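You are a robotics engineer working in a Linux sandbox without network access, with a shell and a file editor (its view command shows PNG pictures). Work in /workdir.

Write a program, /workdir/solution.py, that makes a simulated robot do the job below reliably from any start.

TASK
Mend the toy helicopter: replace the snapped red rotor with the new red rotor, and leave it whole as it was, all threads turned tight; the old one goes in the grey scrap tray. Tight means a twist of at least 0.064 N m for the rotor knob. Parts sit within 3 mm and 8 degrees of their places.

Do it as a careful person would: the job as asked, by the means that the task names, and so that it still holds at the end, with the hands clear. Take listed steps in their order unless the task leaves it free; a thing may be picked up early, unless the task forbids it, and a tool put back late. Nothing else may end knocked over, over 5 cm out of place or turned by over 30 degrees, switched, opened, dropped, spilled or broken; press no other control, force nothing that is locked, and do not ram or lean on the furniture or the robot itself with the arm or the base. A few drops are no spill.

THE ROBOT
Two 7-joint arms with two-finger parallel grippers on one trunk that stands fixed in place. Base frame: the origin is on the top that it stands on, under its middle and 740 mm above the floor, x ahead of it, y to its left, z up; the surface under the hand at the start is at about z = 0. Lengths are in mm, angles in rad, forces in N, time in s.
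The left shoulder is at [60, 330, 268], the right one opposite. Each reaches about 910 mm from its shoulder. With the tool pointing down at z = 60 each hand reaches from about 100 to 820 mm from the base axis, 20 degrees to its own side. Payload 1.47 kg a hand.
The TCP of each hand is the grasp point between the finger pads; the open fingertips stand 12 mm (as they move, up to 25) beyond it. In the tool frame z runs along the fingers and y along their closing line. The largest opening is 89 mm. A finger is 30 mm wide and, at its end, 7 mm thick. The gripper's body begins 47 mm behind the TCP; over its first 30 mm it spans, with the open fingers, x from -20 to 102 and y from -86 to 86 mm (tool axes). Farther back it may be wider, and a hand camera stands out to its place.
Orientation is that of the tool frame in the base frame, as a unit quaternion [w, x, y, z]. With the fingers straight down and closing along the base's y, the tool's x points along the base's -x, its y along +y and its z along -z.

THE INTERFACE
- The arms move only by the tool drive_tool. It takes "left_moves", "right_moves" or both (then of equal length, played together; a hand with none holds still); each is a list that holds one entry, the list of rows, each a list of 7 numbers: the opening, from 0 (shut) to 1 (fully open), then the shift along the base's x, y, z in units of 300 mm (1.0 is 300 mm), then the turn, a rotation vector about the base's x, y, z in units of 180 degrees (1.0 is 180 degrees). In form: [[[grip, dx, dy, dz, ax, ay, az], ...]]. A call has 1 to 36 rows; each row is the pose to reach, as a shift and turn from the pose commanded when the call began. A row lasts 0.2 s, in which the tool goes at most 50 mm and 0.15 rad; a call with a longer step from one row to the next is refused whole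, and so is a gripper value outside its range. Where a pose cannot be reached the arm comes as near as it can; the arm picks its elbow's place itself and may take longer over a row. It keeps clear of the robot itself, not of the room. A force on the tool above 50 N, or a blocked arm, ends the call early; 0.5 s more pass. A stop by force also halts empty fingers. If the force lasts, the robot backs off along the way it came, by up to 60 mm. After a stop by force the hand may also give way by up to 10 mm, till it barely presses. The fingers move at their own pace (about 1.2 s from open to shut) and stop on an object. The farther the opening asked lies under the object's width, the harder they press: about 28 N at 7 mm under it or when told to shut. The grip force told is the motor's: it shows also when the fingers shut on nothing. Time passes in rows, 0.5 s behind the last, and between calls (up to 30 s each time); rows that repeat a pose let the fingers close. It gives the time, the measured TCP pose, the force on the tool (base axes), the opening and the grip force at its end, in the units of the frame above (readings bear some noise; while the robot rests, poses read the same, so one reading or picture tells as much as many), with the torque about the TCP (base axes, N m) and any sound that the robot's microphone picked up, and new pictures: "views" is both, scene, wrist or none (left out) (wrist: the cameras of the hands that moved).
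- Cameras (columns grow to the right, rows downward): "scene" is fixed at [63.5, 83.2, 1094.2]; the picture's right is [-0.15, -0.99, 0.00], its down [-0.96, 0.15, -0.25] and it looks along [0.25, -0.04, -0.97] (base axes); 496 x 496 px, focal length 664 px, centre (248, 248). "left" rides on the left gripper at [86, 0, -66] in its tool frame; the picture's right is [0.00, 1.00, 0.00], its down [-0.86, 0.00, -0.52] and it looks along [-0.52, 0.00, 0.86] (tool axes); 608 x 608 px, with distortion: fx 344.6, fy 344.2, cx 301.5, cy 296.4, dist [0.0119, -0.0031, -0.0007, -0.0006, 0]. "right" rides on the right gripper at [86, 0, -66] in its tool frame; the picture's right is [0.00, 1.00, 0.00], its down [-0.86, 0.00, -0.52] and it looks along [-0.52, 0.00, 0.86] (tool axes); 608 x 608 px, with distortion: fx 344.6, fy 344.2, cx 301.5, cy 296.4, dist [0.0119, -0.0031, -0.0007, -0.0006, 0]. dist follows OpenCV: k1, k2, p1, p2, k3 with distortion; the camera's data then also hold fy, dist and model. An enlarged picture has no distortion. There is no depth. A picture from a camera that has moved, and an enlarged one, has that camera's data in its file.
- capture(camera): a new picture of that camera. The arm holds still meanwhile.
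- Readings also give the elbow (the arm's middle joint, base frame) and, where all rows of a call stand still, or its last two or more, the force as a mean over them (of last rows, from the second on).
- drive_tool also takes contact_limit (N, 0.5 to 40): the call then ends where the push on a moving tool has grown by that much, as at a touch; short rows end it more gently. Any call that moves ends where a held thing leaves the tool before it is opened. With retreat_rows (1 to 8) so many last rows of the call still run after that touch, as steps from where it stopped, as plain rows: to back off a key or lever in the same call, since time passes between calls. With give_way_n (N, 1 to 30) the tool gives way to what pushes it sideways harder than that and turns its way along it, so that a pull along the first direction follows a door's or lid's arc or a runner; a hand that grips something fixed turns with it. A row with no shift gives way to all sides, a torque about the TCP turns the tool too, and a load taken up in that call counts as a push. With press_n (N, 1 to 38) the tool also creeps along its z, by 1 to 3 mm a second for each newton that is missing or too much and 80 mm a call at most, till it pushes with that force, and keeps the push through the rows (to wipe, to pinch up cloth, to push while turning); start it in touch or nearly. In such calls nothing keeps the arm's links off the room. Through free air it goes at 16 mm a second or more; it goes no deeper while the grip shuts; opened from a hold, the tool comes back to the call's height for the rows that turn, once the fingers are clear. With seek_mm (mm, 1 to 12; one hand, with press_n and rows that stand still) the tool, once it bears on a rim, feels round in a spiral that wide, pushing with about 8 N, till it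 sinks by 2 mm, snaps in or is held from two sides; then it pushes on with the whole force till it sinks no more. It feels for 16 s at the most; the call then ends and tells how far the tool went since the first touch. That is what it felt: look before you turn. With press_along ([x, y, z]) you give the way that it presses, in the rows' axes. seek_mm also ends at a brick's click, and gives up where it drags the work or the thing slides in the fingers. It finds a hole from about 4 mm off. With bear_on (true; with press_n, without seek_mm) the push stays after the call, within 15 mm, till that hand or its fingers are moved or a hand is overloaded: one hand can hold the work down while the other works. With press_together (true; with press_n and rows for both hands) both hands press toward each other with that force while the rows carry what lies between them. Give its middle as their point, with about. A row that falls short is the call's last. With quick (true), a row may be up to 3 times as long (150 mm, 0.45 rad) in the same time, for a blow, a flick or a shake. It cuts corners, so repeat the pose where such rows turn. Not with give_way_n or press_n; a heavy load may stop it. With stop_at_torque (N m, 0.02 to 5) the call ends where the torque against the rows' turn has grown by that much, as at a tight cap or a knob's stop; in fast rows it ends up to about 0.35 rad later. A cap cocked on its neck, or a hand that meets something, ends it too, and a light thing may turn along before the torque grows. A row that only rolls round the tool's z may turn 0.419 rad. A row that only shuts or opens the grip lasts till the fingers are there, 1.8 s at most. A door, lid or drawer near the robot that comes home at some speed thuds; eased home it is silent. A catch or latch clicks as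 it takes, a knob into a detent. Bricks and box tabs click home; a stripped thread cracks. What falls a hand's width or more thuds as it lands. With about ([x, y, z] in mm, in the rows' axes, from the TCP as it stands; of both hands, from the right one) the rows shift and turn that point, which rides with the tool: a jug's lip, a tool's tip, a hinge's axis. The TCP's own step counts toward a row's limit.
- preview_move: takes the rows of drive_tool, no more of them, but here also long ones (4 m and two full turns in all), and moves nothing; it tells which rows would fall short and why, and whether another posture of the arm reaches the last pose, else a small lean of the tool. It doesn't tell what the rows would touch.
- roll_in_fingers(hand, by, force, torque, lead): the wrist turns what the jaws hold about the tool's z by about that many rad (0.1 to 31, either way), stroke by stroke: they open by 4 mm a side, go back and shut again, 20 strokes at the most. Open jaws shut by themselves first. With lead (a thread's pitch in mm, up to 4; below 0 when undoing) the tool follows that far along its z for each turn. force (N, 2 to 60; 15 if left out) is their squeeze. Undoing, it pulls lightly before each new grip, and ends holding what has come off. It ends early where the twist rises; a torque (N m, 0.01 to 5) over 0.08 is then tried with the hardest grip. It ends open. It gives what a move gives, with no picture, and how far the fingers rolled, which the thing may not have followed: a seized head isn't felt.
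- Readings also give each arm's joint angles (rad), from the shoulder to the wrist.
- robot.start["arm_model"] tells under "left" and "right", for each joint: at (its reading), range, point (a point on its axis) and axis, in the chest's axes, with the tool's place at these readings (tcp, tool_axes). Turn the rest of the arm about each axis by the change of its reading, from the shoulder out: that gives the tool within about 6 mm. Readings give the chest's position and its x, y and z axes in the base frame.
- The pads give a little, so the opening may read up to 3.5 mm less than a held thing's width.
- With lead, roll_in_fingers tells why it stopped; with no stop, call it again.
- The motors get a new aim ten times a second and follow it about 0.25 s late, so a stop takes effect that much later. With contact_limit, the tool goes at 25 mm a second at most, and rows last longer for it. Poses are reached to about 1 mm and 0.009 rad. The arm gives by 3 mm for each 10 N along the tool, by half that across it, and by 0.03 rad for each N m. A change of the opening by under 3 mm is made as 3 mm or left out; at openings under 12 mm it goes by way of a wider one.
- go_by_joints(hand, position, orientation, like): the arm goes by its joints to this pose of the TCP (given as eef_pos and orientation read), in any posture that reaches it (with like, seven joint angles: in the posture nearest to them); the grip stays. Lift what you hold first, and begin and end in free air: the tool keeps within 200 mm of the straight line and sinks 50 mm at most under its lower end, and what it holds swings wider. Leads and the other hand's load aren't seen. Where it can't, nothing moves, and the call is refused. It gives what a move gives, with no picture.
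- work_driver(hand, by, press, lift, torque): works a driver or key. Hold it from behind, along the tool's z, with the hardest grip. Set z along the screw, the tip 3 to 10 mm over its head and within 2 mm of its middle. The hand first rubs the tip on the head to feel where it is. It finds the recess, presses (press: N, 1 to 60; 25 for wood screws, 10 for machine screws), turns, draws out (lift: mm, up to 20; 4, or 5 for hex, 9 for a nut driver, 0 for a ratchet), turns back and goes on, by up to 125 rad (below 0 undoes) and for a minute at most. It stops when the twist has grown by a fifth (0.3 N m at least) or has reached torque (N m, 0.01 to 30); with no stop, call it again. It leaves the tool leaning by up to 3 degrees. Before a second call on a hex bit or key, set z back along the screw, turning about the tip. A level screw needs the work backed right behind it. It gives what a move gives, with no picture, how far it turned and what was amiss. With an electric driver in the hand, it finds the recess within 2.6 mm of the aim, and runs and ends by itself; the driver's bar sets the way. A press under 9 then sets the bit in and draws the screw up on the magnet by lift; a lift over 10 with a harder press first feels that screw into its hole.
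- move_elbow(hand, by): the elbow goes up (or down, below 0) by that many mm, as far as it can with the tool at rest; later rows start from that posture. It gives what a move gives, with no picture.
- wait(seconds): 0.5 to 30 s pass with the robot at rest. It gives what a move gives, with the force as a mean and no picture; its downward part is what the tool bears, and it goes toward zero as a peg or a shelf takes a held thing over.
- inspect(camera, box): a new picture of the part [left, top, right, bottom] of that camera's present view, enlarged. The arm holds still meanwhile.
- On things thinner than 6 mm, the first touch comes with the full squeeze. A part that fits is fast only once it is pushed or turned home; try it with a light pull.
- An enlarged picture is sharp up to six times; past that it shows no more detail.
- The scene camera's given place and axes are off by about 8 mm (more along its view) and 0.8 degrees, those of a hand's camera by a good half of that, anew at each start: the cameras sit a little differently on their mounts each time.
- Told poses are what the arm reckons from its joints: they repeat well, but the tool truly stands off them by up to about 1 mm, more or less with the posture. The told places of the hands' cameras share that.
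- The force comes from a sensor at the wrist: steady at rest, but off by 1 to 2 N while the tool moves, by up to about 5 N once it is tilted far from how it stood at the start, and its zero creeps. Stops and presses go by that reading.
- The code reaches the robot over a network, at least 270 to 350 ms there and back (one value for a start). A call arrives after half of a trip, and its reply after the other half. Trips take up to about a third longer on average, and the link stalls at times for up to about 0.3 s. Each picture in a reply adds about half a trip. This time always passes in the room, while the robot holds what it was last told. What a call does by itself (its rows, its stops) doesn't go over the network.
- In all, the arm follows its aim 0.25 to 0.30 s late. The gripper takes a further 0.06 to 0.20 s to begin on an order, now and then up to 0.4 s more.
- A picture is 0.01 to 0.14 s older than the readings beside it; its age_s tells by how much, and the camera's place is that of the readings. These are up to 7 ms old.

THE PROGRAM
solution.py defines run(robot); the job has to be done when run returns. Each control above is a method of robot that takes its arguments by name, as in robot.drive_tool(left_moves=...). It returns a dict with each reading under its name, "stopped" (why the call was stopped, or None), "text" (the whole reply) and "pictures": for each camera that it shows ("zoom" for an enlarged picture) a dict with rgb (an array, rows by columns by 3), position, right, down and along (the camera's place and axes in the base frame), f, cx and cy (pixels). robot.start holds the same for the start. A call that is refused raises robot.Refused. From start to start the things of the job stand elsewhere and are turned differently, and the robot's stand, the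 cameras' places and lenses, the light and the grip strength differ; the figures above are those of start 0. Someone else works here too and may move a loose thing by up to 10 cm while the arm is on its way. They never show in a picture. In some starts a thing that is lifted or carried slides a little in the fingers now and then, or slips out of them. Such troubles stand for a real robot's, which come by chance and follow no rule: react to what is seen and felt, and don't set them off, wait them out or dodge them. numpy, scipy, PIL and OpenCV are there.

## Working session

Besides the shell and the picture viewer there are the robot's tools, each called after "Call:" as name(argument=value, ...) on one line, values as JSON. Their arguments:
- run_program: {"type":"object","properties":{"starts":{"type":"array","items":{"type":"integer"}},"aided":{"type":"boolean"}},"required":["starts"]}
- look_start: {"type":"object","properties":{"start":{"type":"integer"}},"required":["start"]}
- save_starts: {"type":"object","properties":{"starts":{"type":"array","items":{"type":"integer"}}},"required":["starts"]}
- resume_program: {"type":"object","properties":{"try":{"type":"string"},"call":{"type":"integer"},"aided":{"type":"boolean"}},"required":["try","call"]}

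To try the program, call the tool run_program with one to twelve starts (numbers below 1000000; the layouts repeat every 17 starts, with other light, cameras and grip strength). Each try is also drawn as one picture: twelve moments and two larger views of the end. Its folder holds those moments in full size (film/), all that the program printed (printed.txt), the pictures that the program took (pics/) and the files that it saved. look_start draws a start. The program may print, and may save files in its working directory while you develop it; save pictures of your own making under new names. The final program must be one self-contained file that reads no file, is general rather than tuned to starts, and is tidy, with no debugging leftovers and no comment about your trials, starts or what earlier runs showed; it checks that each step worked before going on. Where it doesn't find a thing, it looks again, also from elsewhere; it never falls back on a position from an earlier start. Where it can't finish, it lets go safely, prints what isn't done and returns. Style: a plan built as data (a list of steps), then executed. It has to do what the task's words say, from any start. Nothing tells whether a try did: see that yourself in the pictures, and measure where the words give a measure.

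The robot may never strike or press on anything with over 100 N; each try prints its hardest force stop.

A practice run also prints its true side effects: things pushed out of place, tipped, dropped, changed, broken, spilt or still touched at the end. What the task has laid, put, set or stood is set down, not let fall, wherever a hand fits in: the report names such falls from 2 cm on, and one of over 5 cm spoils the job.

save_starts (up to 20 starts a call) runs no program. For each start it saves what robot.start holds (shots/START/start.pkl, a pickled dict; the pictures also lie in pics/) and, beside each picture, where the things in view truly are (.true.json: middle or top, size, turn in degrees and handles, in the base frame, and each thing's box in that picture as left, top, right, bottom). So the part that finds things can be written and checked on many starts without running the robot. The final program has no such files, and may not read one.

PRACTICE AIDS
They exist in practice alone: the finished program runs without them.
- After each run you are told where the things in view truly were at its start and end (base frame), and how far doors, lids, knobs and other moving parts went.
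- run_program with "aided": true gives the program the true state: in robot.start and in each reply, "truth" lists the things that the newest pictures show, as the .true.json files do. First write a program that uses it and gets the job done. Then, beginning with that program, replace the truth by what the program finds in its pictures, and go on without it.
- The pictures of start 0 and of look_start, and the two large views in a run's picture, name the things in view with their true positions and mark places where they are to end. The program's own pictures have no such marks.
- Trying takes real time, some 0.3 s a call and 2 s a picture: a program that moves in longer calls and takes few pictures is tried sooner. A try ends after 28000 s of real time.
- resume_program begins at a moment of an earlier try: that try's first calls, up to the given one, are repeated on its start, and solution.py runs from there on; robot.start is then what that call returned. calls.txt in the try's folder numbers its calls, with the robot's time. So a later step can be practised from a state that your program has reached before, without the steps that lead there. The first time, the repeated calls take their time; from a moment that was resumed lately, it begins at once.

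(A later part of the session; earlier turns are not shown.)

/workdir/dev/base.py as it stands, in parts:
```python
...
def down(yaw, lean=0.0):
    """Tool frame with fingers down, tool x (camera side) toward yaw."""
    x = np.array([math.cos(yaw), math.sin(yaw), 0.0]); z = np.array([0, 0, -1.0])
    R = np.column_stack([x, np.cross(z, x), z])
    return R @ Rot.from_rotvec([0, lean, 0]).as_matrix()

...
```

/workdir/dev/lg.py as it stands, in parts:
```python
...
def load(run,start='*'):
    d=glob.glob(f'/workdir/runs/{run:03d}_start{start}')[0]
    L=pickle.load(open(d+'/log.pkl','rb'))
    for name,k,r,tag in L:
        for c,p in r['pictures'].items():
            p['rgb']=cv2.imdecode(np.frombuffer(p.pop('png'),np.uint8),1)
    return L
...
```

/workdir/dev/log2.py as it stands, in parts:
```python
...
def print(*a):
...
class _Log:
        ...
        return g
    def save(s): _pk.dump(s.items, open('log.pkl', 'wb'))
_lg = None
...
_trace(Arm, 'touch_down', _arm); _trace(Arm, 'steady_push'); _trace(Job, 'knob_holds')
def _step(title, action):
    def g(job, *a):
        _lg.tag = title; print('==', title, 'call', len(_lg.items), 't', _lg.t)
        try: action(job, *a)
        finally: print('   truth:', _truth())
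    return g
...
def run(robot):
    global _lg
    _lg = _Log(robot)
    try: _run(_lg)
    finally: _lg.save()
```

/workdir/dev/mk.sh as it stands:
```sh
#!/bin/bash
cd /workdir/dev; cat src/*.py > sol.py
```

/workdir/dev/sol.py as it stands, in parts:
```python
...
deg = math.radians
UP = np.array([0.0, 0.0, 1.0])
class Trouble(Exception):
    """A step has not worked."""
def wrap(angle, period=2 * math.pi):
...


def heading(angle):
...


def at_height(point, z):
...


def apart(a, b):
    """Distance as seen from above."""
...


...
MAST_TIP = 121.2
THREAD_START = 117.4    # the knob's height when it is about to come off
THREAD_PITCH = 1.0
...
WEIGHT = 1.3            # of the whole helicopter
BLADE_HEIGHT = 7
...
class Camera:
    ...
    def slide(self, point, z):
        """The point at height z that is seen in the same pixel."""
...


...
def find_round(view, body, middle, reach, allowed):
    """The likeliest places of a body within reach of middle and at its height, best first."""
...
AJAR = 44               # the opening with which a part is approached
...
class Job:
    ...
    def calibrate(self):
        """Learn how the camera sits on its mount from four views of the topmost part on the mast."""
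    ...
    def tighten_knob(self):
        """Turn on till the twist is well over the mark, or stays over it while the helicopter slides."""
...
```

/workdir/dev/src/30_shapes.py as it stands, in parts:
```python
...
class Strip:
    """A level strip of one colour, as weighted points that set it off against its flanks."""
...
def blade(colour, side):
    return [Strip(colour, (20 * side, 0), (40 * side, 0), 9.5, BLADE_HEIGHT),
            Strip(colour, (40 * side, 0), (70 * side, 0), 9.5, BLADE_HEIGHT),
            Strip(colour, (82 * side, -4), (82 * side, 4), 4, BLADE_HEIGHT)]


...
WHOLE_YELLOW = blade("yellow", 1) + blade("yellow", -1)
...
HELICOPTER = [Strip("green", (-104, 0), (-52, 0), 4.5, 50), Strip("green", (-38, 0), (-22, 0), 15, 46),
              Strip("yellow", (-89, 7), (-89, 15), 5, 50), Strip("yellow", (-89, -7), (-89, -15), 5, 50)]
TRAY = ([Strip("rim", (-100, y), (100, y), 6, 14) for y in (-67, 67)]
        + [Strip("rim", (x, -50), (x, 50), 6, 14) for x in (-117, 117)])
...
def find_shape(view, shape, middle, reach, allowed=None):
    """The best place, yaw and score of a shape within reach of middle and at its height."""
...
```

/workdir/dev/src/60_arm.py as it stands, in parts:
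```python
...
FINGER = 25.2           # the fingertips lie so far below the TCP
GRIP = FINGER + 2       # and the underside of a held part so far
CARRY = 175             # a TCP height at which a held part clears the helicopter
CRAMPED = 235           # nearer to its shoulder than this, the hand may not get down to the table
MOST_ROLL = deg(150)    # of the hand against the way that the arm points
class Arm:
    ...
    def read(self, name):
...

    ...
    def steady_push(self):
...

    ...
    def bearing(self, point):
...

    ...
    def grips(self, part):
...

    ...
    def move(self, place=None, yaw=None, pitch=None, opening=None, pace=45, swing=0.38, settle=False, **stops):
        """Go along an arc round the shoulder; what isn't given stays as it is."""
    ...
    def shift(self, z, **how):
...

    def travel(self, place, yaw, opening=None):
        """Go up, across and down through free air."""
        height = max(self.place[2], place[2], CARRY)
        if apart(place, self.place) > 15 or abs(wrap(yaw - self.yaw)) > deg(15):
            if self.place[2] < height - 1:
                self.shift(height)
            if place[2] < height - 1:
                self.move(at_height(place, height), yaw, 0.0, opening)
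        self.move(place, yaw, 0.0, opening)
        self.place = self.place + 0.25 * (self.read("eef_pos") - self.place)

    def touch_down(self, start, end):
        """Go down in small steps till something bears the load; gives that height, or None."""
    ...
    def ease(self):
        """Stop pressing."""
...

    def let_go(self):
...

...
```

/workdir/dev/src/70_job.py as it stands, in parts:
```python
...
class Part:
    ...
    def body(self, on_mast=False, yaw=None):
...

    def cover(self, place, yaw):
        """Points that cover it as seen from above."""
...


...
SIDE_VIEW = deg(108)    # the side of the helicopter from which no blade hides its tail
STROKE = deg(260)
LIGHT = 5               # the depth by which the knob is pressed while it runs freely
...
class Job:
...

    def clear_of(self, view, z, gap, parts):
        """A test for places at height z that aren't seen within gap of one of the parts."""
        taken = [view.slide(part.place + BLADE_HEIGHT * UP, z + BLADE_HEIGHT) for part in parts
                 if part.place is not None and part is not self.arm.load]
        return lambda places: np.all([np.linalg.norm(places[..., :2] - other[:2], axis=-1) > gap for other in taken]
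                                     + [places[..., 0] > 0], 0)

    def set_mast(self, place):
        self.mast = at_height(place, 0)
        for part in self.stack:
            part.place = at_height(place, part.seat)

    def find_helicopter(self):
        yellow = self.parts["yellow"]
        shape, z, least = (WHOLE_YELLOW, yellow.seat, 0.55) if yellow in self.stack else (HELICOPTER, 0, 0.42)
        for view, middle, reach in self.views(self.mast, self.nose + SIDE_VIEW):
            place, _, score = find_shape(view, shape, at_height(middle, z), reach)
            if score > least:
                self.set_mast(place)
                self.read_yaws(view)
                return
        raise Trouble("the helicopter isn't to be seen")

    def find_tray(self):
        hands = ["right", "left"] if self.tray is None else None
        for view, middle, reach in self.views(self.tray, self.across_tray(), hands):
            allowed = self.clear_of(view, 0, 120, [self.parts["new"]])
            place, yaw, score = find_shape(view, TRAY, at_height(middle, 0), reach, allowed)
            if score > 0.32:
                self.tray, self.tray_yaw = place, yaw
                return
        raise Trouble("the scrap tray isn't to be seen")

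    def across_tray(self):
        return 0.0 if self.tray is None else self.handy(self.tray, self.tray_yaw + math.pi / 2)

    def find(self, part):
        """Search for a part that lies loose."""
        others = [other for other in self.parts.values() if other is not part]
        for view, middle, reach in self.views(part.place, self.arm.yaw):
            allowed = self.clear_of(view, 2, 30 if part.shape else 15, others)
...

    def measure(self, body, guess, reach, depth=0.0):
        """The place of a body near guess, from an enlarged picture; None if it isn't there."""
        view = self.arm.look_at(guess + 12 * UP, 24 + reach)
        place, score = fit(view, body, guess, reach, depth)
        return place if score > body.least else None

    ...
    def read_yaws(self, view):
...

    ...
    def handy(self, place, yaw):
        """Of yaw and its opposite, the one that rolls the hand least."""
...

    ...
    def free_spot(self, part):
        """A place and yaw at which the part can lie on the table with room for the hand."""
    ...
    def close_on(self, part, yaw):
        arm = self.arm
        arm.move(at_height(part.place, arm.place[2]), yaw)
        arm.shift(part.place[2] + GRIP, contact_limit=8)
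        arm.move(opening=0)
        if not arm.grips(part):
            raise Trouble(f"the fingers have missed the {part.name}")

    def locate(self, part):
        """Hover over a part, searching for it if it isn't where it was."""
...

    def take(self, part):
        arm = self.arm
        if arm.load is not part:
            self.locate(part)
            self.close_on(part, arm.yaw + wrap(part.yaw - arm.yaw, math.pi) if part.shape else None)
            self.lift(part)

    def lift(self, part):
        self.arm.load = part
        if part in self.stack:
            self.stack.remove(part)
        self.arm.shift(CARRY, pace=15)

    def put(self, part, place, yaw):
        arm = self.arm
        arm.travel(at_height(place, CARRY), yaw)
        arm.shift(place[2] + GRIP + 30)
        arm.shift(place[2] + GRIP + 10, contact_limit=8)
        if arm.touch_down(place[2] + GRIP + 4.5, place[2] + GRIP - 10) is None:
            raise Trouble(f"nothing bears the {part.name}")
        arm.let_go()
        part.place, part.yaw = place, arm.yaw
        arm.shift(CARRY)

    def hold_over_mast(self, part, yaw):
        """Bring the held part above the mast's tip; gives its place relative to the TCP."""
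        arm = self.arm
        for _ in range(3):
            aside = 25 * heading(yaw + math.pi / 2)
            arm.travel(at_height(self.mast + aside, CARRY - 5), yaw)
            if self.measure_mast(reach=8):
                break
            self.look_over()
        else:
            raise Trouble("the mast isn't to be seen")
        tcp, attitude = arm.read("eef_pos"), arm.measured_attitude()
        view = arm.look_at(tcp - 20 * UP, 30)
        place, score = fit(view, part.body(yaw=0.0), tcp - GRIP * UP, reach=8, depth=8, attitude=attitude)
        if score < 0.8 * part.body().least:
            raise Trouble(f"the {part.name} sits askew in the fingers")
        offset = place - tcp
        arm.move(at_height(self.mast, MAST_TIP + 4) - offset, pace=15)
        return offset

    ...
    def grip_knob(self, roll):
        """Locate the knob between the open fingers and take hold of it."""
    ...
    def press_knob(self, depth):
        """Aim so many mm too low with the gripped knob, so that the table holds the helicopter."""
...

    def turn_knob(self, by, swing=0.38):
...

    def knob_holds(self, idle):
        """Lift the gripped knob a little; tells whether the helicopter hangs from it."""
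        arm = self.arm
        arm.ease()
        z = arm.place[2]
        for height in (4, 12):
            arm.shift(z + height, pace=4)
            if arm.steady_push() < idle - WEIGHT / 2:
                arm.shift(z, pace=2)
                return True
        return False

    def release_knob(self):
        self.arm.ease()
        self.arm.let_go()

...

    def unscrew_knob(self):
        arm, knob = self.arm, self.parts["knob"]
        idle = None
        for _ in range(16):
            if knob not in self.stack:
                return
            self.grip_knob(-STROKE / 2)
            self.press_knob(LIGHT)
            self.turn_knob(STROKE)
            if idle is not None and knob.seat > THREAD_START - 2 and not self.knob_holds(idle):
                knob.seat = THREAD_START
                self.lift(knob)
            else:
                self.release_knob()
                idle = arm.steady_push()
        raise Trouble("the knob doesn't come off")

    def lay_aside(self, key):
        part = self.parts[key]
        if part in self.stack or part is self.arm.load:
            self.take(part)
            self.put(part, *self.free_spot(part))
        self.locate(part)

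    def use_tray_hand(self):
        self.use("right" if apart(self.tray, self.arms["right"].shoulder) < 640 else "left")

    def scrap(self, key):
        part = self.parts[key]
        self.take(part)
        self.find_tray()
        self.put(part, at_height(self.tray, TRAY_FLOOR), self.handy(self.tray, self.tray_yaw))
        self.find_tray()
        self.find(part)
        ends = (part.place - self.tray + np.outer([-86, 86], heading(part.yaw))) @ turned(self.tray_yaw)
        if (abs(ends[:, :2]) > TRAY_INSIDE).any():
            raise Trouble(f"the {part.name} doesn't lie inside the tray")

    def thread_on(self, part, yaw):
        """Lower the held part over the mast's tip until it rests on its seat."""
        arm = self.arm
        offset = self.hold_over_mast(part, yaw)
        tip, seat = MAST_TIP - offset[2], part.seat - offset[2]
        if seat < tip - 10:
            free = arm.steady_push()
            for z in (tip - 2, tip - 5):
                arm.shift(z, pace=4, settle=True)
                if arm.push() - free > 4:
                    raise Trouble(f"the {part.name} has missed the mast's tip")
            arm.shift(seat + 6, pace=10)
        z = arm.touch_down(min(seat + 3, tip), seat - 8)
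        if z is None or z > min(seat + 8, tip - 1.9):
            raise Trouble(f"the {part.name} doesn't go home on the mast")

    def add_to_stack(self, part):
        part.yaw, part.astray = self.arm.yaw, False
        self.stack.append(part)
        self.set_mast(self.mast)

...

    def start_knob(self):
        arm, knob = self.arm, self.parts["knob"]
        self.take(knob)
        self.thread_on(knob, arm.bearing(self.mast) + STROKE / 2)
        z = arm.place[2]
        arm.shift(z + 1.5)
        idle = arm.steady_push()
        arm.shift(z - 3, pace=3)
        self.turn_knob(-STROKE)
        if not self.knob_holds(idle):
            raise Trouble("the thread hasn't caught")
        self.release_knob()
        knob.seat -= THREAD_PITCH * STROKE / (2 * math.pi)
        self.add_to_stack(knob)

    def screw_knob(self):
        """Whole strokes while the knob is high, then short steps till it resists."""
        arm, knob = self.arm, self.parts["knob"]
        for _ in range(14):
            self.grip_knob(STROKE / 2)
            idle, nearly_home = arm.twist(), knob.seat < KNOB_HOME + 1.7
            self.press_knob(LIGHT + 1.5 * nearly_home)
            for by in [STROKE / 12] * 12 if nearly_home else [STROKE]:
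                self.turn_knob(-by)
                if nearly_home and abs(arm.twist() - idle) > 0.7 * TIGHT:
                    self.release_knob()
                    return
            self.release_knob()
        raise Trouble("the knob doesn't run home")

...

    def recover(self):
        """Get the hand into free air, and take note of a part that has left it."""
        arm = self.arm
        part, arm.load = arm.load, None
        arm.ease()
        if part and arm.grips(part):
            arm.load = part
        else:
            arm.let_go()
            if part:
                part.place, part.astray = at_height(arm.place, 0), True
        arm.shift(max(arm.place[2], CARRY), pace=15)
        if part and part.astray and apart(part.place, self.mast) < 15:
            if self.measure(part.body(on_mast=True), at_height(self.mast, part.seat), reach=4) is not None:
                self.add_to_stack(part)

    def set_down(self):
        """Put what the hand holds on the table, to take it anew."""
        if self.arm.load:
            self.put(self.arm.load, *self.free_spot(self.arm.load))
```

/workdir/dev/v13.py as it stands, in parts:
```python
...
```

```bash
cd /workdir/dev; python3 - <<'E'
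def sub(f,a,b):
    s=open('src/'+f).read(); assert s.count(a)==1,(f,a,s.count(a)); open('src/'+f,'w').write(s.replace(a,b))
sub('30_shapes.py','Strip(colour, (82 * side, -4), (82 * side, 4), 4, BLADE_HEIGHT)]','Strip(colour, (80 * side, 0), (86 * side, 0), 8, BLADE_HEIGHT)]')
A='60_arm.py'
sub(A,'''        self.move(place, yaw, 0.0, opening)
        self.place =''','''        if place[2] < min(self.place[2], CARRY) - 1:
            self.move(place, yaw, 0.0, opening, contact_limit=TOUCH)
        else:
            self.move(place, yaw, 0.0, opening)
        self.place =''')
sub(A,'''CRAMPED = ''','''TOUCH = 8               # the push at which a descent is broken off
CRAMPED = ''')
J='70_job.py'
s=open('src/'+J).read().replace('contact_limit=8','contact_limit=TOUCH')
def swap(name,nxt,new):
    global s
    a=s.index('    def '+name+'('); b=s.index(nxt,a+10)
    s=s[:a]+new.lstrip('\n')+'\n'+s[b:]
swap('clear_of','    def measure(','''
    def clear_of(self, view, z, gap, parts):
        """A test for places at height z that aren't seen within gap of one of the parts."""
        taken = [view.slide(point + BLADE_HEIGHT * UP, z + BLADE_HEIGHT) for part in parts
                 if part.place is not None and part is not self.arm.load for point in part.cover(part.place, part.yaw)]
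        return lambda places: np.all([np.linalg.norm(places[..., :2] - other[:2], axis=-1) > gap for other in taken]
                                     + [places[..., 0] > 0], 0)

    def search(self, name, shape, z, views, sure, least, gap=0, others=()):
        """The view, place and yaw of the first sure match of a shape, or else of the best fair one."""
        found = []
        for view, middle, reach in views:
            allowed = self.clear_of(view, z, gap, others)
            found.append((view, *find_shape(view, shape, at_height(middle, z), reach, allowed)))
            if found[-1][-1] > sure:
                break
        *best, score = max(found, key=lambda entry: entry[-1])
        if score < least:
            raise Trouble(f"the {name} isn't to be seen")
        return best

    def set_mast(self, place):
        self.mast = at_height(place, 0)
        for part in self.stack:
            part.place = at_height(place, part.seat)

    def find_helicopter(self):
        yellow = self.parts["yellow"]
        views = self.views(self.mast, self.nose + SIDE_VIEW)
        if yellow in self.stack:
            view, place, _ = self.search("helicopter", WHOLE_YELLOW, yellow.seat, views, sure=0.6, least=0.4)
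        else:
            view, place, _ = self.search("helicopter", HELICOPTER, 0, views, sure=0.65, least=0.42)
        self.set_mast(place)
        self.read_yaws(view)

    def find_tray(self):
        if self.tray is None:
            views = self.views(hands=["right", "left"])
        else:
            views = self.views(self.tray, self.handy(self.tray, self.tray_yaw + math.pi / 2))
        _, self.tray, self.tray_yaw = self.search("scrap tray", TRAY, 0, views, sure=0.45, least=0.3,
                                                  gap=90, others=[self.parts["new"]])

    def find(self, part):
        """Search for a part that lies loose."""
        others = [other for other in self.parts.values() if other is not part]
        views = self.views(part.place, self.arm.yaw)
        if part.shape:
            _, part.place, part.yaw = self.search(part.name, part.shape, 2, views, sure=0.65, least=0.45, gap=16,
                                                  others=[other for other in others if other.shape])
            part.astray = False
            return
        for view, middle, reach in views:
            allowed = self.clear_of(view, 2, 12, others)
            for guess in find_round(view, part.body(), at_height(middle, 2), reach, allowed)[:4]:
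                place = self.measure(part.body(), guess, reach=6, depth=4)
                if place is not None:
                    part.place, part.astray = place, False
                    return
        raise Trouble(f"the {part.name} isn't to be seen")
''')
swap('take','    def lift(','''
    def take(self, part):
        arm = self.arm
        if part is self.parts["knob"] and part in self.stack:
            self.unscrew_knob()
        if arm.load is not part:
            self.locate(part)
            self.close_on(part, arm.yaw + wrap(part.yaw - arm.yaw, math.pi) if part.shape else None)
            self.lift(part)
''')
swap('put','    def hold_over_mast(','''
    def put(self, part, place, yaw):
        """Set the held part down by touch, and see that it stands there."""
        arm = self.arm
        arm.travel(place + (GRIP + 12) * UP, yaw)
        if arm.touch_down(place[2] + GRIP + 6, place[2] + GRIP - 10) is None:
            raise Trouble(f"nothing bears the {part.name}")
        arm.let_go()
        part.place, part.yaw = place, arm.yaw
        arm.shift(place[2] + part.height + FINGER + 22)
        part.astray = self.measure(part.body(), place, reach=8, depth=4) is None
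        arm.shift(CARRY)
''')
swap('knob_holds','    def release_knob(','''
    def knob_holds(self, idle=-math.inf):
        """Lift the gripped knob a little; tells whether the helicopter came along, and then sets it down."""
        arm, below = self.arm, self.parts["yellow"]
        arm.ease()
        z = arm.place[2]
        arm.shift(z + 4)
        if arm.steady_push() > idle - 0.75 * WEIGHT:
            arm.shift(z + 16, pace=4)
            if self.measure(below.body(on_mast=True), below.place, reach=3) is not None:
                return False
            arm.shift(z + 4, pace=4)
        return arm.touch_down(z, z - 6) is not None
''')
swap('unscrew_knob','    def use_tray_hand(','''
    def unscrew_knob(self):
        arm, knob = self.arm, self.parts["knob"]
        idle = [arm.steady_push()]
        for _ in range(16):
            if knob not in self.stack:
                return
            self.grip_knob(-STROKE / 2)
            twist = arm.twist()
            self.press_knob(LIGHT)
            self.turn_knob(deg(15))
            if abs(arm.twist() - twist) > 0.05 and knob.seat > THREAD_START - 1.5:
                self.free_thread()
                continue
            self.turn_knob(STROKE - deg(15))
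            if knob.seat > THREAD_START - 1.5 and not self.knob_holds(np.median(idle[-5:])):
                knob.seat = THREAD_START
                self.lift(knob)
            else:
                self.release_knob()
                idle.append(arm.steady_push())
        raise Trouble("the knob doesn't come off")

    def free_thread(self):
        """Turn in a knob that binds at the start of its thread."""
        self.release_knob()
        self.grip_knob(STROKE / 2)
        self.press_knob(LIGHT)
        self.turn_knob(-STROKE)
        self.release_knob()

    def lay_aside(self, key):
        part = self.parts[key]
        if part in self.stack or part is self.arm.load:
            self.take(part)
            self.put(part, *self.free_spot(part))
        if part.astray:
            self.find(part)
''')
swap('thread_on','    def add_to_stack(','''
    def thread_on(self, part, yaw):
        """Lower the held ring over the mast's tip until it rests on its seat."""
        arm = self.arm
        offset = self.hold_over_mast(part, yaw)
        tip, seat = MAST_TIP - offset[2], part.seat - offset[2]
        arm.steady_push()
        free = arm.read("ft_force")
        for z in (tip - 2, tip - 5):
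            arm.shift(z, pace=4, settle=True)
            x, y, push = arm.read("ft_force") - free
            if push > 2.5:      # it rides on the bore's chamfer, which pushes it toward the middle
                arm.move(arm.place + heading(math.atan2(y, x)), settle=True)
            if arm.push() - free[2] > 4:
                raise Trouble(f"the {part.name} has missed the mast's tip")
        arm.shift(seat + 6, contact_limit=TOUCH)
        z = arm.touch_down(seat + 3, seat - 8)
        if z is None or z > seat + 5:
            raise Trouble(f"the {part.name} doesn't go home on the mast")
''')
swap('start_knob','    def screw_knob(','''
    def start_knob(self):
        arm, knob = self.arm, self.parts["knob"]
        if knob in self.stack:
            return
        self.take(knob)
        offset = self.hold_over_mast(knob, arm.bearing(self.mast) + STROKE / 2)
        idle = arm.steady_push()
        arm.shift(THREAD_START - offset[2] - 3.5, pace=1.5, settle=True)
        self.turn_knob(-STROKE)
        if not self.knob_holds(idle):
            raise Trouble("the thread hasn't caught")
        self.release_knob()
        knob.seat = THREAD_START - THREAD_PITCH * STROKE / (2 * math.pi)
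        self.add_to_stack(knob)
''')
swap('recover','    def set_down(','''
    def recover(self):
        """Get the hand into free air, and take note of a part that has left it."""
        arm = self.arm
        part, arm.load = arm.load, None
        arm.ease()
        over_mast = part and apart(arm.place, self.mast) < 15
        threaded = over_mast and part is self.parts["knob"] and arm.place[2] < MAST_TIP + GRIP
        if part and arm.grips(part) and not (threaded and self.knob_holds()):
            arm.load = part
        else:
            arm.let_go()
            if part:
                part.place, part.astray = at_height(arm.place, 0), True
        arm.shift(max(arm.place[2], CARRY), pace=15)
        if over_mast and part.astray:
            if self.measure(part.body(on_mast=True), at_height(self.mast, part.seat), reach=4, depth=3) is not None:
                self.add_to_stack(part)
''')
open('src/'+J,'w').write(s)
E
./mk.sh; python3 -c "import sol"; sed -i "s/for nm,key,shape,z in (('yel','rotor knob',WHOLE_YELLOW,96),('new','new red rotor',WHOLE_RED,2),.*/for nm,key,shape,z in (('yel','rotor knob',WHOLE_YELLOW,96),('new','new red rotor',WHOLE_RED,2)):/" v13.py; OMP_NUM_THREADS=1 timeout 570 python3 v13.py; grep -h "find_shape" ../runs/017_start*/trace.txt | grep -E ", 0.0\]" | sed -E 's/.*, ([0-9.-]+)\) *$/\1/' | sort -n | tr '\n' ' '
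```

```text
 0 | yel 0.74/ 4 false 0.29/ 95 | new 0.91/ 6 false 0.41/ 46
 1 | yel 0.82/ 8 false 0.27/107 | new 0.92/ 8 false 0.40/ 43
 2 | yel 0.72/ 4 false 0.28/102 | new 0.89/ 4 false 0.40/ 43
 3 | yel 0.71/ 5 false 0.27/ 96 | new 0.89/ 4 false 0.63/323
 4 | yel 0.73/ 4 false 0.30/ 92 | new 0.91/ 8 false 0.43/ 43
 5 | yel 0.91/ 4 false 0.28/107 | new 0.92/ 2 false 0.39/ 44
 6 | yel 0.64/ 5 false 0.26/100 | new 0.68/ 6 false 0.38/ 44
 8 | yel 0.70/ 3 false 0.25/108 | new 0.89/ 2 false 0.38/ 44
10 | yel 0.89/ 2 false 0.27/104 | new 0.90/ 8 false 0.40/ 46
11 | yel 0.73/ 1 false 0.28/104 | new 0.91/ 3 false 0.39/403
12 | yel 0.69/ 2 false 0.26/106 | new 0.91/ 7 false 0.40/ 45
15 | yel 0.89/15 false 0.28/ 93 | new 0.69/10 false 0.62/292
 7 | yel 0.81/ 7 false 0.28/100 | new 0.35/ 6 false 0.34/ 54
 9 | yel 0.50/ 0 false 0.28/104 | new 0.88/ 4 false 0.39/ 46
16 | yel 0.92/10 false 0.28/110 | new 0.89/ 6 false 0.76/287
0.11 0.12 0.13 0.13 0.14 0.14 0.14 0.15 0.16 0.16 0.17 0.17 0.18 0.19 0.22 0.22 0.28 0.28 0.28 0.30 0.30 0.34 0.47 0.50 0.53 0.58 0.59 0.60 0.60 0.64 0.65 0.66 0.67 0.67 0.68 0.69 0.69 0.70 0.70 0.70 0.71 0.71 0.71 0.72 0.72 0.73 0.73 0.74 0.75 0.92 0.92 0.93 0.93 0.93 0.93 0.93 0.93 
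```

```bash
cd /workdir/dev; grep solve_mount ../runs/017_start6/trace.txt | tail -1; sed -n 150,156p ../runs/017_start6/calls.txt | cut -c1-150; cat > t4.py <<'E'

def _test(job):
    job.arm = arm = job.arms["right"]
    arm.opening = AJAR
    job.mast, job.nose, job.first_nose = at_height(arm.place, 0), deg(-87), deg(-94)
    job.set_mast(job.mast)
    job.parts["yellow"].yaw = deg(20); job.parts["knob"].seat = 117
    arm.shift(CARRY)
    job.set_mast(job.mast)
    job.calibrate()
    job.unscrew_knob()
    job.start_knob(); job.screw_knob(); job.tighten_knob()
    job.grip_knob(0); t0 = arm.twist(); job.press_knob(11)
    for _ in range(14): job.turn_knob(deg(2))
    job.release_knob()
PLAN = [("test", _test)]
ATTEMPTS = 1
E
cat sol.py t4.py log2.py > ../solution.py
```

```text
      36 solve_mount ([0.1, 5.9, -4.7, -0.0, 0.0, 0.0], [258.7, 92.8, 126.0], 0.27) 
150 278.9 s wait
151 281.0 s drive_tool
152 282.5 s drive_tool
153 284.0 s drive_tool
154 285.9 s wait
155 289.4 s drive_tool
156 289.9 s inspect
```

Call:
resume_program(try="017_start6", call=154, aided=true)

```text
start 6: the program crashed; ended at 286 s after 0 calls; force stops 0; side effects: none; picture: runs/019_start6/film.png
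truly, at the start (base frame, mm): toy helicopter middle [262.0, 129.0, 61.0], turned -94.0 degrees; new red rotor middle [248.0, -143.0, 11.0], turned -90.0 degrees; rotor spacer middle [259.0, 93.0, 88.0], turned -94.0 degrees; yellow rotor middle [259.0, 93.0, 103.0], turned 14.0 degrees; rotor knob middle [259.0, 93.0, 119.0], turned -94.0 degrees; snapped red rotor middle [255.0, 107.0, 73.0], turned -74.0 degrees; heli tray left top [269.0, 405.0, 4.0], turned -101.0 degrees; helicopter leaflet middle [496.0, -155.0, 133.0], turned -87.0 degrees; teal painting t-shirt middle [463.0, 270.0, 37.0], its own corners (two of the hem, then the upper outer ends) [[383.0, 271.0, 2.0], [457.0, 282.0, 1.0], [512.0, 177.0, 1.0], [409.0, 353.0, 1.0]], the middle of its top edge [548.0, 257.0, 5.0], 19% lying open; cream spares tray middle [248.0, -143.0, 7.0], turned -90.0 degrees; grey scrap tray middle [269.0, 405.0, 10.0], turned -101.0 degrees
truly, at the end (base frame, mm): toy helicopter middle [254.0, 134.0, 61.0], turned -87.0 degrees; new red rotor middle [248.0, -143.0, 11.0], turned -90.0 degrees; rotor spacer middle [256.0, 97.0, 88.0], turned -87.0 degrees; yellow rotor middle [256.0, 97.0, 103.0], turned 21.0 degrees; rotor knob middle [255.0, 97.0, 125.0], turned 132.0 degrees; snapped red rotor middle [250.0, 112.0, 73.0], turned -67.0 degrees; cream spares tray middle [248.0, -143.0, 7.0], turned -90.0 degrees; teal painting t-shirt middle [463.0, 270.0, 37.0], its own corners (two of the hem, then the upper outer ends) [[383.0, 271.0, 2.0], [457.0, 282.0, 1.0], [512.0, 177.0, 1.0], [409.0, 353.0, 1.0]], the middle of its top edge [548.0, 257.0, 5.0], 19% lying open; grey scrap tray middle [269.0, 405.0, 10.0], turned -101.0 degrees; helicopter leaflet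 middle [496.0, -155.0, 133.0], turned -87.0 degrees
Traceback (most recent call last):
  File "solution.py", line 1292, in run
    try: _run(_lg)
         ~~~~^^^^^
  File "solution.py", line 1193, in run
    job = Job(robot)
  File "solution.py", line 584, in __init__
    self.arms = {hand: Arm(robot, hand) for hand in ("left", "right")}
                       ~~~^^^^^^^^^^^^^
  File "solution.py", line 413, in __init__
    lens = Camera(robot.start["pictures"][hand], self.mount)
                  ~~~~~~~~~~~~~~~~~~~~~~~^^^^^^
KeyError: 'left'
```

```bash
cd /workdir/dev; python3 - <<'E'
s=open('log2.py').read()
s=s.replace('''def _step(title, action):
    def g(job, *a):
''','''_states = []; _RESUME = None
def _dump(job):
    keys = {id(p): k for k, p in job.parts.items()}
    d = {k: v for k, v in vars(job).items() if k not in ('arms', 'arm', 'parts', 'stack')}
    return _pk.dumps(dict(job=d, hand=job.arm.hand, stack=[keys.get(id(p)) for p in job.stack],
        parts={k: {f: v for f, v in vars(p).items() if f not in ('shape', 'section')} for k, p in job.parts.items()},
        arms={h: {**{f: v for f, v in vars(a).items() if f not in ('robot', 'load', 'reading')}, 'load': keys.get(id(a.load))} for h, a in job.arms.items()}))
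def _restore(job, blob):
    d = _pk.loads(blob); vars(job).update(d['job'])
    for k, v in d['parts'].items(): vars(job.parts[k]).update(v)
    job.stack = [job.stack[0]] + [job.parts[k] for k in d['stack'][1:]]
    for h, v in d['arms'].items(): vars(job.arms[h]).update(v); job.arms[h].load = job.parts.get(v['load'])
    job.arm = job.arms[d['hand']]
    if job.mast is not None: job.set_mast(job.mast)
def _step(title, action):
    def g(job, *a):
        global _RESUME
        if _RESUME: _restore(job, _RESUME); _RESUME = None
        _states.append((len(_lg.items) - 1, title, _dump(job)))
''')
s=s.replace("    def save(s): _pk.dump(s.items, open('log.pkl', 'wb'))","    def save(s): _pk.dump(s.items, open('log.pkl', 'wb')); _pk.dump(_states, open('states.pkl', 'wb'))")
s=s.replace('''    _lg = _Log(robot)
''','''    for h in ('left', 'right'):
        if h not in robot.start['pictures']: robot.start['pictures'][h] = robot.capture(camera=h)['pictures'][h]
    _lg = _Log(robot)
''')
open('log2.py','w').write(s)
open('res.py','w').write('''import sys,pickle,base64,zlib
# usage: res.py RUN START [CALL] [extra file]: lists the steps, or builds a solution.py that resumes at that call
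S=pickle.load(open(f'/workdir/runs/{int(sys.argv[1]):03d}_start{sys.argv[2]}/states.pkl','rb'))
if len(sys.argv)<4:
    for c,t,b in S: print(c,t)
else:
    c,t,b=[x for x in S if x[0]==int(sys.argv[3])][-1]
    extra=open(sys.argv[4]).read() if len(sys.argv)>4 else f'\\nPLAN = PLAN[[p[0] for p in PLAN].index({t!r}):]\\n'
    open('/workdir/solution.py','w').write(open('sol.py').read()+extra+open('log2.py').read()+f'\\nimport zlib, base64\\n_RESUME = zlib.decompress(base64.b64decode({base64.b64encode(zlib.compress(b))!r}))\\n')
    print('resume at',c,t)
''')
E
cat sol.py t4.py log2.py > ../solution.py
```

```text
(no output)
```

Call:
resume_program(try="017_start6", call=154, aided=true)

```text
start 6: the program ran to its end; ended at 601 s after 188 calls; force stops 0; side effects: none; picture: runs/020_start6/film.png
truly, at the start (base frame, mm): toy helicopter middle [262.0, 129.0, 61.0], turned -94.0 degrees; new red rotor middle [248.0, -143.0, 11.0], turned -90.0 degrees; rotor spacer middle [259.0, 93.0, 88.0], turned -94.0 degrees; yellow rotor middle [259.0, 93.0, 103.0], turned 14.0 degrees; rotor knob middle [259.0, 93.0, 119.0], turned -94.0 degrees; snapped red rotor middle [255.0, 107.0, 73.0], turned -74.0 degrees; heli tray left top [269.0, 405.0, 4.0], turned -101.0 degrees; helicopter leaflet middle [496.0, -155.0, 133.0], turned -87.0 degrees; teal painting t-shirt middle [463.0, 270.0, 37.0], its own corners (two of the hem, then the upper outer ends) [[383.0, 271.0, 2.0], [457.0, 282.0, 1.0], [512.0, 177.0, 1.0], [409.0, 353.0, 1.0]], the middle of its top edge [548.0, 257.0, 5.0], 19% lying open; cream spares tray middle [248.0, -143.0, 7.0], turned -90.0 degrees; grey scrap tray middle [269.0, 405.0, 10.0], turned -101.0 degrees
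truly, at the end (base frame, mm): toy helicopter middle [245.0, 141.0, 61.0], turned -76.0 degrees; new red rotor middle [248.0, -143.0, 11.0], turned -90.0 degrees; rotor spacer middle [255.0, 105.0, 88.0], turned -76.0 degrees; yellow rotor middle [255.0, 104.0, 103.0], turned 31.0 degrees; rotor knob middle [254.0, 105.0, 119.0], turned 169.0 degrees; snapped red rotor middle [246.0, 118.0, 73.0], turned -56.0 degrees; heli tray left top [269.0, 405.0, 4.0], turned -101.0 degrees; teal painting t-shirt middle [463.0, 270.0, 37.0], its own corners (two of the hem, then the upper outer ends) [[383.0, 271.0, 2.0], [457.0, 282.0, 1.0], [512.0, 177.0, 1.0], [409.0, 353.0, 1.0]], the middle of its top edge [548.0, 257.0, 5.0], 19% lying open; cream spares tray middle [248.0, -143.0, 7.0], turned -90.0 degrees; grey scrap tray middle [269.0, 405.0, 10.0], turned -101.0 degrees; helicopter leaflet middle [496.0, -155.0, 133.0], turned -87.0 degrees
The helicopter is mended.
```

```bash
cd /workdir/dev; grep -v -E "solve_mount|find_shape" ../runs/020_start6/trace.txt | sed -E 's/guess.*//; s/ F \[[-0-9.]+, [-0-9.]+, / Fz [/; s/turn_knob None/T/' | cut -c1-70 | tr -s ' ' | tail -n +7 | paste -sd'|' | fold -w 3000
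```

```text
 18 steady_push 0.90 | 20 fit ([255.2, 97.5, 117.0], 0.45) | 26 T z 144.9 Fz [11.1] Tz -0.15 w 27.9| 30 fit ([255.5, 97.9, 117.0], 0.42) | 35 T z 143.7 Fz [8.9] Tz -0.01 w 27.9| 39 fit ([255.3, 98.6, 116.4], 0.40) | 44 T z 143.5 Fz [9.6] Tz -0.03 w 27.9| 45 T z 144.0 Fz [12.2] Tz -0.01 w 27.9| 48 steady_push 0.90 | 50 fit ([254.9, 98.6, 96.0], 0.33) | 50 knob_holds False | 54 fit ([255.1, 98.6, 96.0], 0.39) | 55 fit ([262.2, 75.1, 142.8], 0.42) | 56 hold_over_mast [-0.1, 1.0, -26.9] helicopter [244, 134, 61] y| 57 steady_push 1.00 | 59 T z 143.2 Fz [6.8] Tz 0.01 w 27.6| 62 steady_push -0.40 | 63 steady_push -0.50 | 65 touch_down 143.20 z 143.2 Fz [2.6] Tz -0.01 w 27.6| 65 knob_holds True | 69 fit ([255.7, 98.4, 116.1], 0.42) | 74 T z 142.4 Fz [6.8] Tz -0.01 w 27.9| 78 fit ([255.4, 99.6, 115.8], 0.41) | 83 T z 141.9 Fz [6.6] Tz 0.00 w 27.6| 87 fit ([255.3, 100.3, 114.8], 0.42) | 92 T z 141.6 Fz [8.1] Tz -0.02 w 27.6| 96 fit ([255.4, 100.7, 114.4], 0.43) | 101 T z 140.7 Fz [7.4] Tz 0.00 w 27.6| 105 fit ([255.5, 101.2, 113.7], 0.42) | 110 T z 140.3 Fz [7.6] Tz -0.01 w 27.9| 114 fit ([255.9, 102.2, 112.7], 0.43) | 119 T z 139.1 Fz [6.4] Tz -0.01 w 27.6| 123 fit ([255.6, 102.8, 112.2], 0.42) | 128 T z 139.6 Fz [14.0] Tz 0.00 w 27.6| 129 T z 139.5 Fz [13.9] Tz -0.01 w 27.6| 130 T z 139.4 Fz [13.9] Tz 0.00 w 27.6| 131 T z 139.4 Fz [11.7] Tz 0.00 w 27.6| 132 T z 139.3 Fz [11.3] Tz -0.01 w 27.6| 133 T z 139.2 Fz [11.0] Tz -0.02 w 27.6| 134 T z 139.0 Fz [10.6] Tz -0.01 w 27.6| 135 T z 138.9 Fz [11.3] Tz -0.01 w 27.6| 136 T z 138.8 Fz [10.6] Tz -0.01 w 27.6| 137 T z 138.7 Fz [10.8] Tz -0.01 w 27.6| 138 T z 138.6 Fz [9.3] Tz 0.00 w 27.6| 139 T z 138.5 Fz [9.7] Tz 0.00 w 27.6| 143 fit ([255.5, 103.3, 111.0], 0.43) | 148 T z 138.4 Fz [13.8] Tz -0.01 w 27.6| 149 T z 138.3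 Fz [13.3] Tz -0.01 w 27.6| 150 T z 138.2 Fz [13.2] Tz 0.03 w 27.6| 154 fit ([255.5, 104.2, 111.3], 0.43) | 159 T z 138.5 Fz [19.1] Tz 0.05 w 27.2| 160 T z 138.4 Fz [19.2] Tz 0.05 w 27.2| 161 T z 138.4 Fz [19.3] Tz 0.07 w 27.2| 162 T z 138.4 Fz [18.1] Tz 0.09 w 27.2| 166 fit ([254.4, 105.2, 110.9], 0.42) | 171 T z 138.0 Fz [18.9] Tz -0.08 w 27.6| 172 T z 137.6 Fz [18.5] Tz -0.13 w 27.2| 173 T z 137.5 Fz [18.7] Tz -0.11 w 27.2| 174 T z 137.3 Fz [16.8] Tz -0.13 w 27.6| 175 T z 137.3 Fz [16.9] Tz -0.12 w 27.6| 176 T z 137.3 Fz [16.7] Tz -0.11 w 27.6| 177 T z 137.3 Fz [16.5] Tz -0.11 w 27.6| 178 T z 137.2 Fz [16.9] Tz -0.10 w 27.6| 179 T z 137.2 Fz [17.0] Tz -0.09 w 27.6| 180 T z 137.2 Fz [16.8] Tz -0.09 w 27.6| 181 T z 137.2 Fz [16.9] Tz -0.08 w 27.6| 182 T z 137.2 Fz [17.2] Tz -0.07 w 27.6| 183 T z 137.2 Fz [17.2] Tz -0.06 w 27.6| 184 T z 137.2 Fz [17.0] Tz -0.05 w 27.6| truth: helicopter [245, 141, 61] y-76 t0; new [248, -143, 11] y-90 |The helicopter is mended.
```

```bash
cd /workdir/dev; cat sol.py log2.py > ../solution.py
```

```text
(no output)
```

Call:
run_program(starts=[10,13,14,15,17,18,19,20,21,22,23,24], aided=true)

```text
start 10: the program ran to its end; ended at 1222 s after 559 calls; force stops 0; side effects: none; picture: runs/021_start10/film.png
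truly, at the start (base frame, mm): toy helicopter middle [261.0, 185.0, 61.0], turned -73.0 degrees; new red rotor middle [345.0, -62.0, 11.0], turned -109.0 degrees; rotor spacer middle [272.0, 150.0, 88.0], turned -73.0 degrees; yellow rotor middle [272.0, 150.0, 103.0], turned 35.0 degrees; rotor knob middle [272.0, 150.0, 119.0], turned -73.0 degrees; snapped red rotor middle [262.0, 162.0, 73.0], turned -53.0 degrees; heli tray left top [362.0, 433.0, 4.0], turned -104.0 degrees; grey scrap tray middle [362.0, 433.0, 10.0], turned -104.0 degrees; teal painting t-shirt middle [563.0, 270.0, 37.0], its own corners (two of the hem, then the upper outer ends) [[483.0, 271.0, 2.0], [557.0, 282.0, 1.0], [612.0, 177.0, 1.0], [509.0, 353.0, 1.0]], the middle of its top edge [648.0, 257.0, 5.0], 19% lying open; cream spares tray middle [345.0, -62.0, 7.0], turned -109.0 degrees; helicopter leaflet middle [576.0, -157.0, 133.0], turned -93.0 degrees
truly, at the end (base frame, mm): toy helicopter middle [261.0, 186.0, 61.0], turned -73.0 degrees; new red rotor middle [272.0, 151.0, 73.0], turned -51.0 degrees; rotor spacer middle [272.0, 151.0, 88.0], turned -73.0 degrees; yellow rotor middle [272.0, 151.0, 103.0], turned 34.0 degrees; rotor knob middle [272.0, 151.0, 119.0], turned 148.0 degrees; snapped red rotor middle [361.0, 418.0, 11.0], turned 76.0 degrees; heli tray left top [362.0, 433.0, 4.0], turned -104.0 degrees; grey scrap tray middle [362.0, 433.0, 10.0], turned -104.0 degrees; helicopter leaflet middle [576.0, -157.0, 133.0], turned -93.0 degrees; teal painting t-shirt middle [563.0, 270.0, 37.0], its own corners (two of the hem, then the upper outer ends) [[483.0, 271.0, 2.0], [557.0, 282.0, 1.0], [612.0, 177.0, 1.0], [509.0, 353.0, 1.0]], the middle of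 its top edge [648.0, 257.0, 5.0], 19% lying open; cream spares tray middle [345.0, -62.0, 7.0], turned -109.0 degrees
put the snapped rotor in the scrap tray: the snapped rotor doesn't lie inside the tray
The helicopter is mended.

start 13: the program did not end by itself; ended at 83 s after 35 calls; force stops 0; side effects: none; picture: runs/021_start13/film.png
truly, at the start (base frame, mm): toy helicopter middle [330.0, 130.0, 61.0], turned -69.0 degrees; new red rotor middle [306.0, -100.0, 11.0], turned -91.0 degrees; rotor spacer middle [344.0, 95.0, 88.0], turned -69.0 degrees; yellow rotor middle [344.0, 95.0, 103.0], turned 39.0 degrees; rotor knob middle [344.0, 95.0, 119.0], turned -69.0 degrees; snapped red rotor middle [334.0, 107.0, 73.0], turned -49.0 degrees; heli tray left top [321.0, 425.0, 4.0], turned -99.0 degrees; helicopter leaflet middle [536.0, -139.0, 133.0], turned -88.0 degrees; cream spares tray middle [306.0, -100.0, 7.0], turned -91.0 degrees; teal painting t-shirt middle [513.0, 220.0, 37.0], its own corners (two of the hem, then the upper outer ends) [[433.0, 221.0, 2.0], [507.0, 232.0, 1.0], [562.0, 127.0, 1.0], [459.0, 303.0, 1.0]], the middle of its top edge [598.0, 207.0, 5.0], 19% lying open; grey scrap tray middle [321.0, 425.0, 10.0], turned -99.0 degrees
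truly, at the end (base frame, mm): toy helicopter middle [330.0, 130.0, 61.0], turned -69.0 degrees; new red rotor middle [306.0, -100.0, 11.0], turned -91.0 degrees; rotor spacer middle [344.0, 95.0, 88.0], turned -69.0 degrees; yellow rotor middle [344.0, 95.0, 103.0], turned 39.0 degrees; rotor knob middle [344.0, 95.0, 119.0], turned -69.0 degrees; snapped red rotor middle [334.0, 107.0, 73.0], turned -49.0 degrees; heli tray left top [321.0, 425.0, 4.0], turned -99.0 degrees; teal painting t-shirt middle [513.0, 220.0, 37.0], its own corners (two of the hem, then the upper outer ends) [[433.0, 221.0, 2.0], [507.0, 232.0, 1.0], [562.0, 127.0, 1.0], [459.0, 303.0, 1.0]], the middle of its top edge [598.0, 207.0, 5.0], 19% lying open; cream spares tray middle [306.0, -100.0, 7.0], turned -91.0 degrees; helicopter leaflet middle [536.0, -139.0, 133.0], turned -88.0 degrees; grey scrap tray middle [321.0, 425.0, 10.0], turned -99.0 degrees

start 14: the program ran to its end; ended at 421 s after 176 calls; force stops 0; side effects: heli knob is still touched; picture: runs/021_start14/film.png
truly, at the start (base frame, mm): toy helicopter middle [266.0, 147.0, 61.0], turned -166.0 degrees; new red rotor middle [320.0, -52.0, 11.0], turned -91.0 degrees; rotor spacer middle [230.0, 138.0, 88.0], turned -166.0 degrees; yellow rotor middle [230.0, 138.0, 103.0], turned -58.0 degrees; rotor knob middle [230.0, 138.0, 119.0], turned -166.0 degrees; snapped red rotor middle [243.0, 147.0, 73.0], turned -146.0 degrees; heli tray left top [325.0, 452.0, 4.0], turned -97.0 degrees; helicopter leaflet middle [514.0, -101.0, 133.0], turned -93.0 degrees; grey scrap tray middle [325.0, 452.0, 10.0], turned -97.0 degrees; cream spares tray middle [320.0, -52.0, 7.0], turned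 -91.0 degrees; teal painting t-shirt middle [513.0, 271.0, 37.0], its own corners (two of the hem, then the upper outer ends) [[433.0, 272.0, 2.0], [507.0, 282.0, 1.0], [562.0, 177.0, 1.0], [459.0, 354.0, 1.0]], the middle of its top edge [597.0, 257.0, 5.0], 19% lying open
truly, at the end (base frame, mm): toy helicopter middle [242.0, 161.0, 61.0], turned -143.0 degrees; new red rotor middle [320.0, -52.0, 11.0], turned -91.0 degrees; rotor spacer middle [213.0, 140.0, 88.0], turned -143.0 degrees; yellow rotor middle [212.0, 139.0, 103.0], turned -35.0 degrees; rotor knob middle [350.0, -280.0, 330.0], turned -142.0 degrees; snapped red rotor middle [221.0, 153.0, 73.0], turned -123.0 degrees; heli tray left top [325.0, 452.0, 4.0], turned -97.0 degrees; helicopter leaflet middle [514.0, -101.0, 133.0], turned -93.0 degrees; grey scrap tray middle [325.0, 452.0, 10.0], turned -97.0 degrees; teal painting t-shirt middle [513.0, 271.0, 37.0], its own corners (two of the hem, then the upper outer ends) [[433.0, 272.0, 2.0], [507.0, 282.0, 1.0], [562.0, 177.0, 1.0], [459.0, 354.0, 1.0]], the middle of its top edge [597.0, 257.0, 5.0], 19% lying open; cream spares tray middle [320.0, -52.0, 7.0], turned -91.0 degrees
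lay the knob aside: there is no free spot for the yellow rotor
lay the knob aside: there is no free spot for the yellow rotor
set the part down: there is no free spot for the yellow rotor
lay the knob aside: there is no free spot for the yellow rotor
set the part down: there is no free spot for the yellow rotor
lay the knob aside: there is no free spot for the yellow rotor
set the part down: there is no free spot for the yellow rotor
Not done: lay the knob aside; lay the yellow rotor aside; lay the spacer aside; change to the hand that reaches the scrap tray; calibrate that hand's camera; put the snapped rotor in the scrap tray; change to the right hand; mount the new rotor; turn the new rotor true; mount the spacer; mount the yellow rotor; start the knob on its thread; screw the knob down; tighten the knob; stand the helicopter as it stood; turn both rotors true; move the hand clear.

start 15: the simulator could not run this start; take another

start 17: the program ran to its end; ended at 1165 s after 538 calls; force stops 0; side effects: none; picture: runs/021_start17/film.png
truly, at the start (base frame, mm): toy helicopter middle [178.0, -7.0, 61.0], turned -122.0 degrees; new red rotor middle [351.0, -154.0, 11.0], turned -81.0 degrees; yellow rotor middle [159.0, -38.0, 103.0], turned -14.0 degrees; rotor knob middle [159.0, -38.0, 119.0], turned -122.0 degrees; snapped red rotor middle [162.0, -23.0, 73.0], turned -102.0 degrees; heli tray left top [347.0, 234.0, 4.0], turned -98.0 degrees; helicopter leaflet middle [614.0, -196.0, 133.0], turned -95.0 degrees; cream spares tray middle [351.0, -154.0, 7.0], turned -81.0 degrees; grey scrap tray middle [347.0, 234.0, 10.0], turned -98.0 degrees; teal painting t-shirt middle [563.0, 170.0, 37.0], its own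 corners (two of the hem, then the upper outer ends) [[483.0, 171.0, 2.0], [557.0, 182.0, 1.0], [612.0, 77.0, 1.0], [509.0, 253.0, 1.0]], the middle of its top edge [647.0, 157.0, 5.0], 19% lying open
truly, at the end (base frame, mm): toy helicopter middle [180.0, -3.0, 61.0], turned -122.0 degrees; new red rotor middle [161.0, -34.0, 73.0], turned -102.0 degrees; rotor spacer middle [160.0, -35.0, 88.0], turned -122.0 degrees; yellow rotor middle [160.0, -35.0, 103.0], turned -14.0 degrees; rotor knob middle [160.0, -34.0, 119.0], turned 90.0 degrees; snapped red rotor middle [353.0, 249.0, 11.0], turned -97.0 degrees; heli tray left top [347.0, 234.0, 4.0], turned -98.0 degrees; cream spares tray middle [351.0, -154.0, 7.0], turned -81.0 degrees; teal painting t-shirt middle [563.0, 170.0, 37.0], its own corners (two of the hem, then the upper outer ends) [[483.0, 171.0, 2.0], [557.0, 182.0, 1.0], [612.0, 77.0, 1.0], [509.0, 253.0, 1.0]], the middle of its top edge [647.0, 157.0, 5.0], 19% lying open; helicopter leaflet middle [614.0, -196.0, 133.0], turned -95.0 degrees; grey scrap tray middle [347.0, 234.0, 10.0], turned -98.0 degrees
put the snapped rotor in the scrap tray: the snapped rotor doesn't lie inside the tray
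The helicopter is mended.

start 18: the simulator could not run this start; take another

start 19: the simulator could not run this start; take another

start 20: the simulator could not run this start; take another

start 21: the program ran to its end; ended at 1131 s after 511 calls; force stops 0; side effects: none; picture: runs/021_start21/film.png
truly, at the start (base frame, mm): toy helicopter middle [285.0, 152.0, 61.0], turned -141.0 degrees; new red rotor middle [363.0, -134.0, 11.0], turned -89.0 degrees; yellow rotor middle [256.0, 128.0, 103.0], turned -33.0 degrees; rotor knob middle [256.0, 128.0, 119.0], turned -141.0 degrees; snapped red rotor middle [264.0, 141.0, 73.0], turned -121.0 degrees; heli tray left top [344.0, 447.0, 4.0], turned -93.0 degrees; helicopter leaflet middle [597.0, -65.0, 133.0], turned -86.0 degrees; grey scrap tray middle [344.0, 447.0, 10.0], turned -93.0 degrees; cream spares tray middle [363.0, -134.0, 7.0], turned -89.0 degrees; teal painting t-shirt middle [563.0, 271.0, 37.0], its own corners (two of the hem, then the upper outer ends) [[483.0, 272.0, 2.0], [557.0, 282.0, 1.0], [612.0, 177.0, 1.0], [509.0, 354.0, 1.0]], the middle of its top edge [647.0, 257.0, 5.0], 19% lying open
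truly, at the end (base frame, mm): toy helicopter middle [283.0, 153.0, 61.0], turned -140.0 degrees; new red rotor middle [255.0, 129.0, 73.0], turned -120.0 degrees; rotor spacer middle [255.0, 130.0, 88.0], turned 39.0 degrees; yellow rotor middle [255.0, 129.0, 103.0], turned -34.0 degrees; rotor knob middle [255.0, 129.0, 119.0], turned 83.0 degrees; snapped red rotor middle [345.0, 433.0, 11.0], turned 89.0 degrees; heli tray left top [344.0, 447.0, 4.0], turned -93.0 degrees; grey scrap tray middle [344.0, 447.0, 10.0], turned -93.0 degrees; cream spares tray middle [363.0, -134.0, 7.0], turned -89.0 degrees; teal painting t-shirt middle [563.0, 271.0, 37.0], its own corners (two of the hem, then the upper outer ends) [[483.0, 272.0, 2.0], [557.0, 282.0, 1.0], [612.0, 177.0, 1.0], [509.0, 354.0, 1.0]], the middle of its top edge [647.0, 257.0, 5.0], 19% lying open; helicopter leaflet middle [597.0, -65.0, 133.0], turned -86.0 degrees
The helicopter is mended.

start 22: the simulator could not run this start; take another

start 23: the simulator could not run this start; take another

start 24: the simulator could not run this start; take another
```

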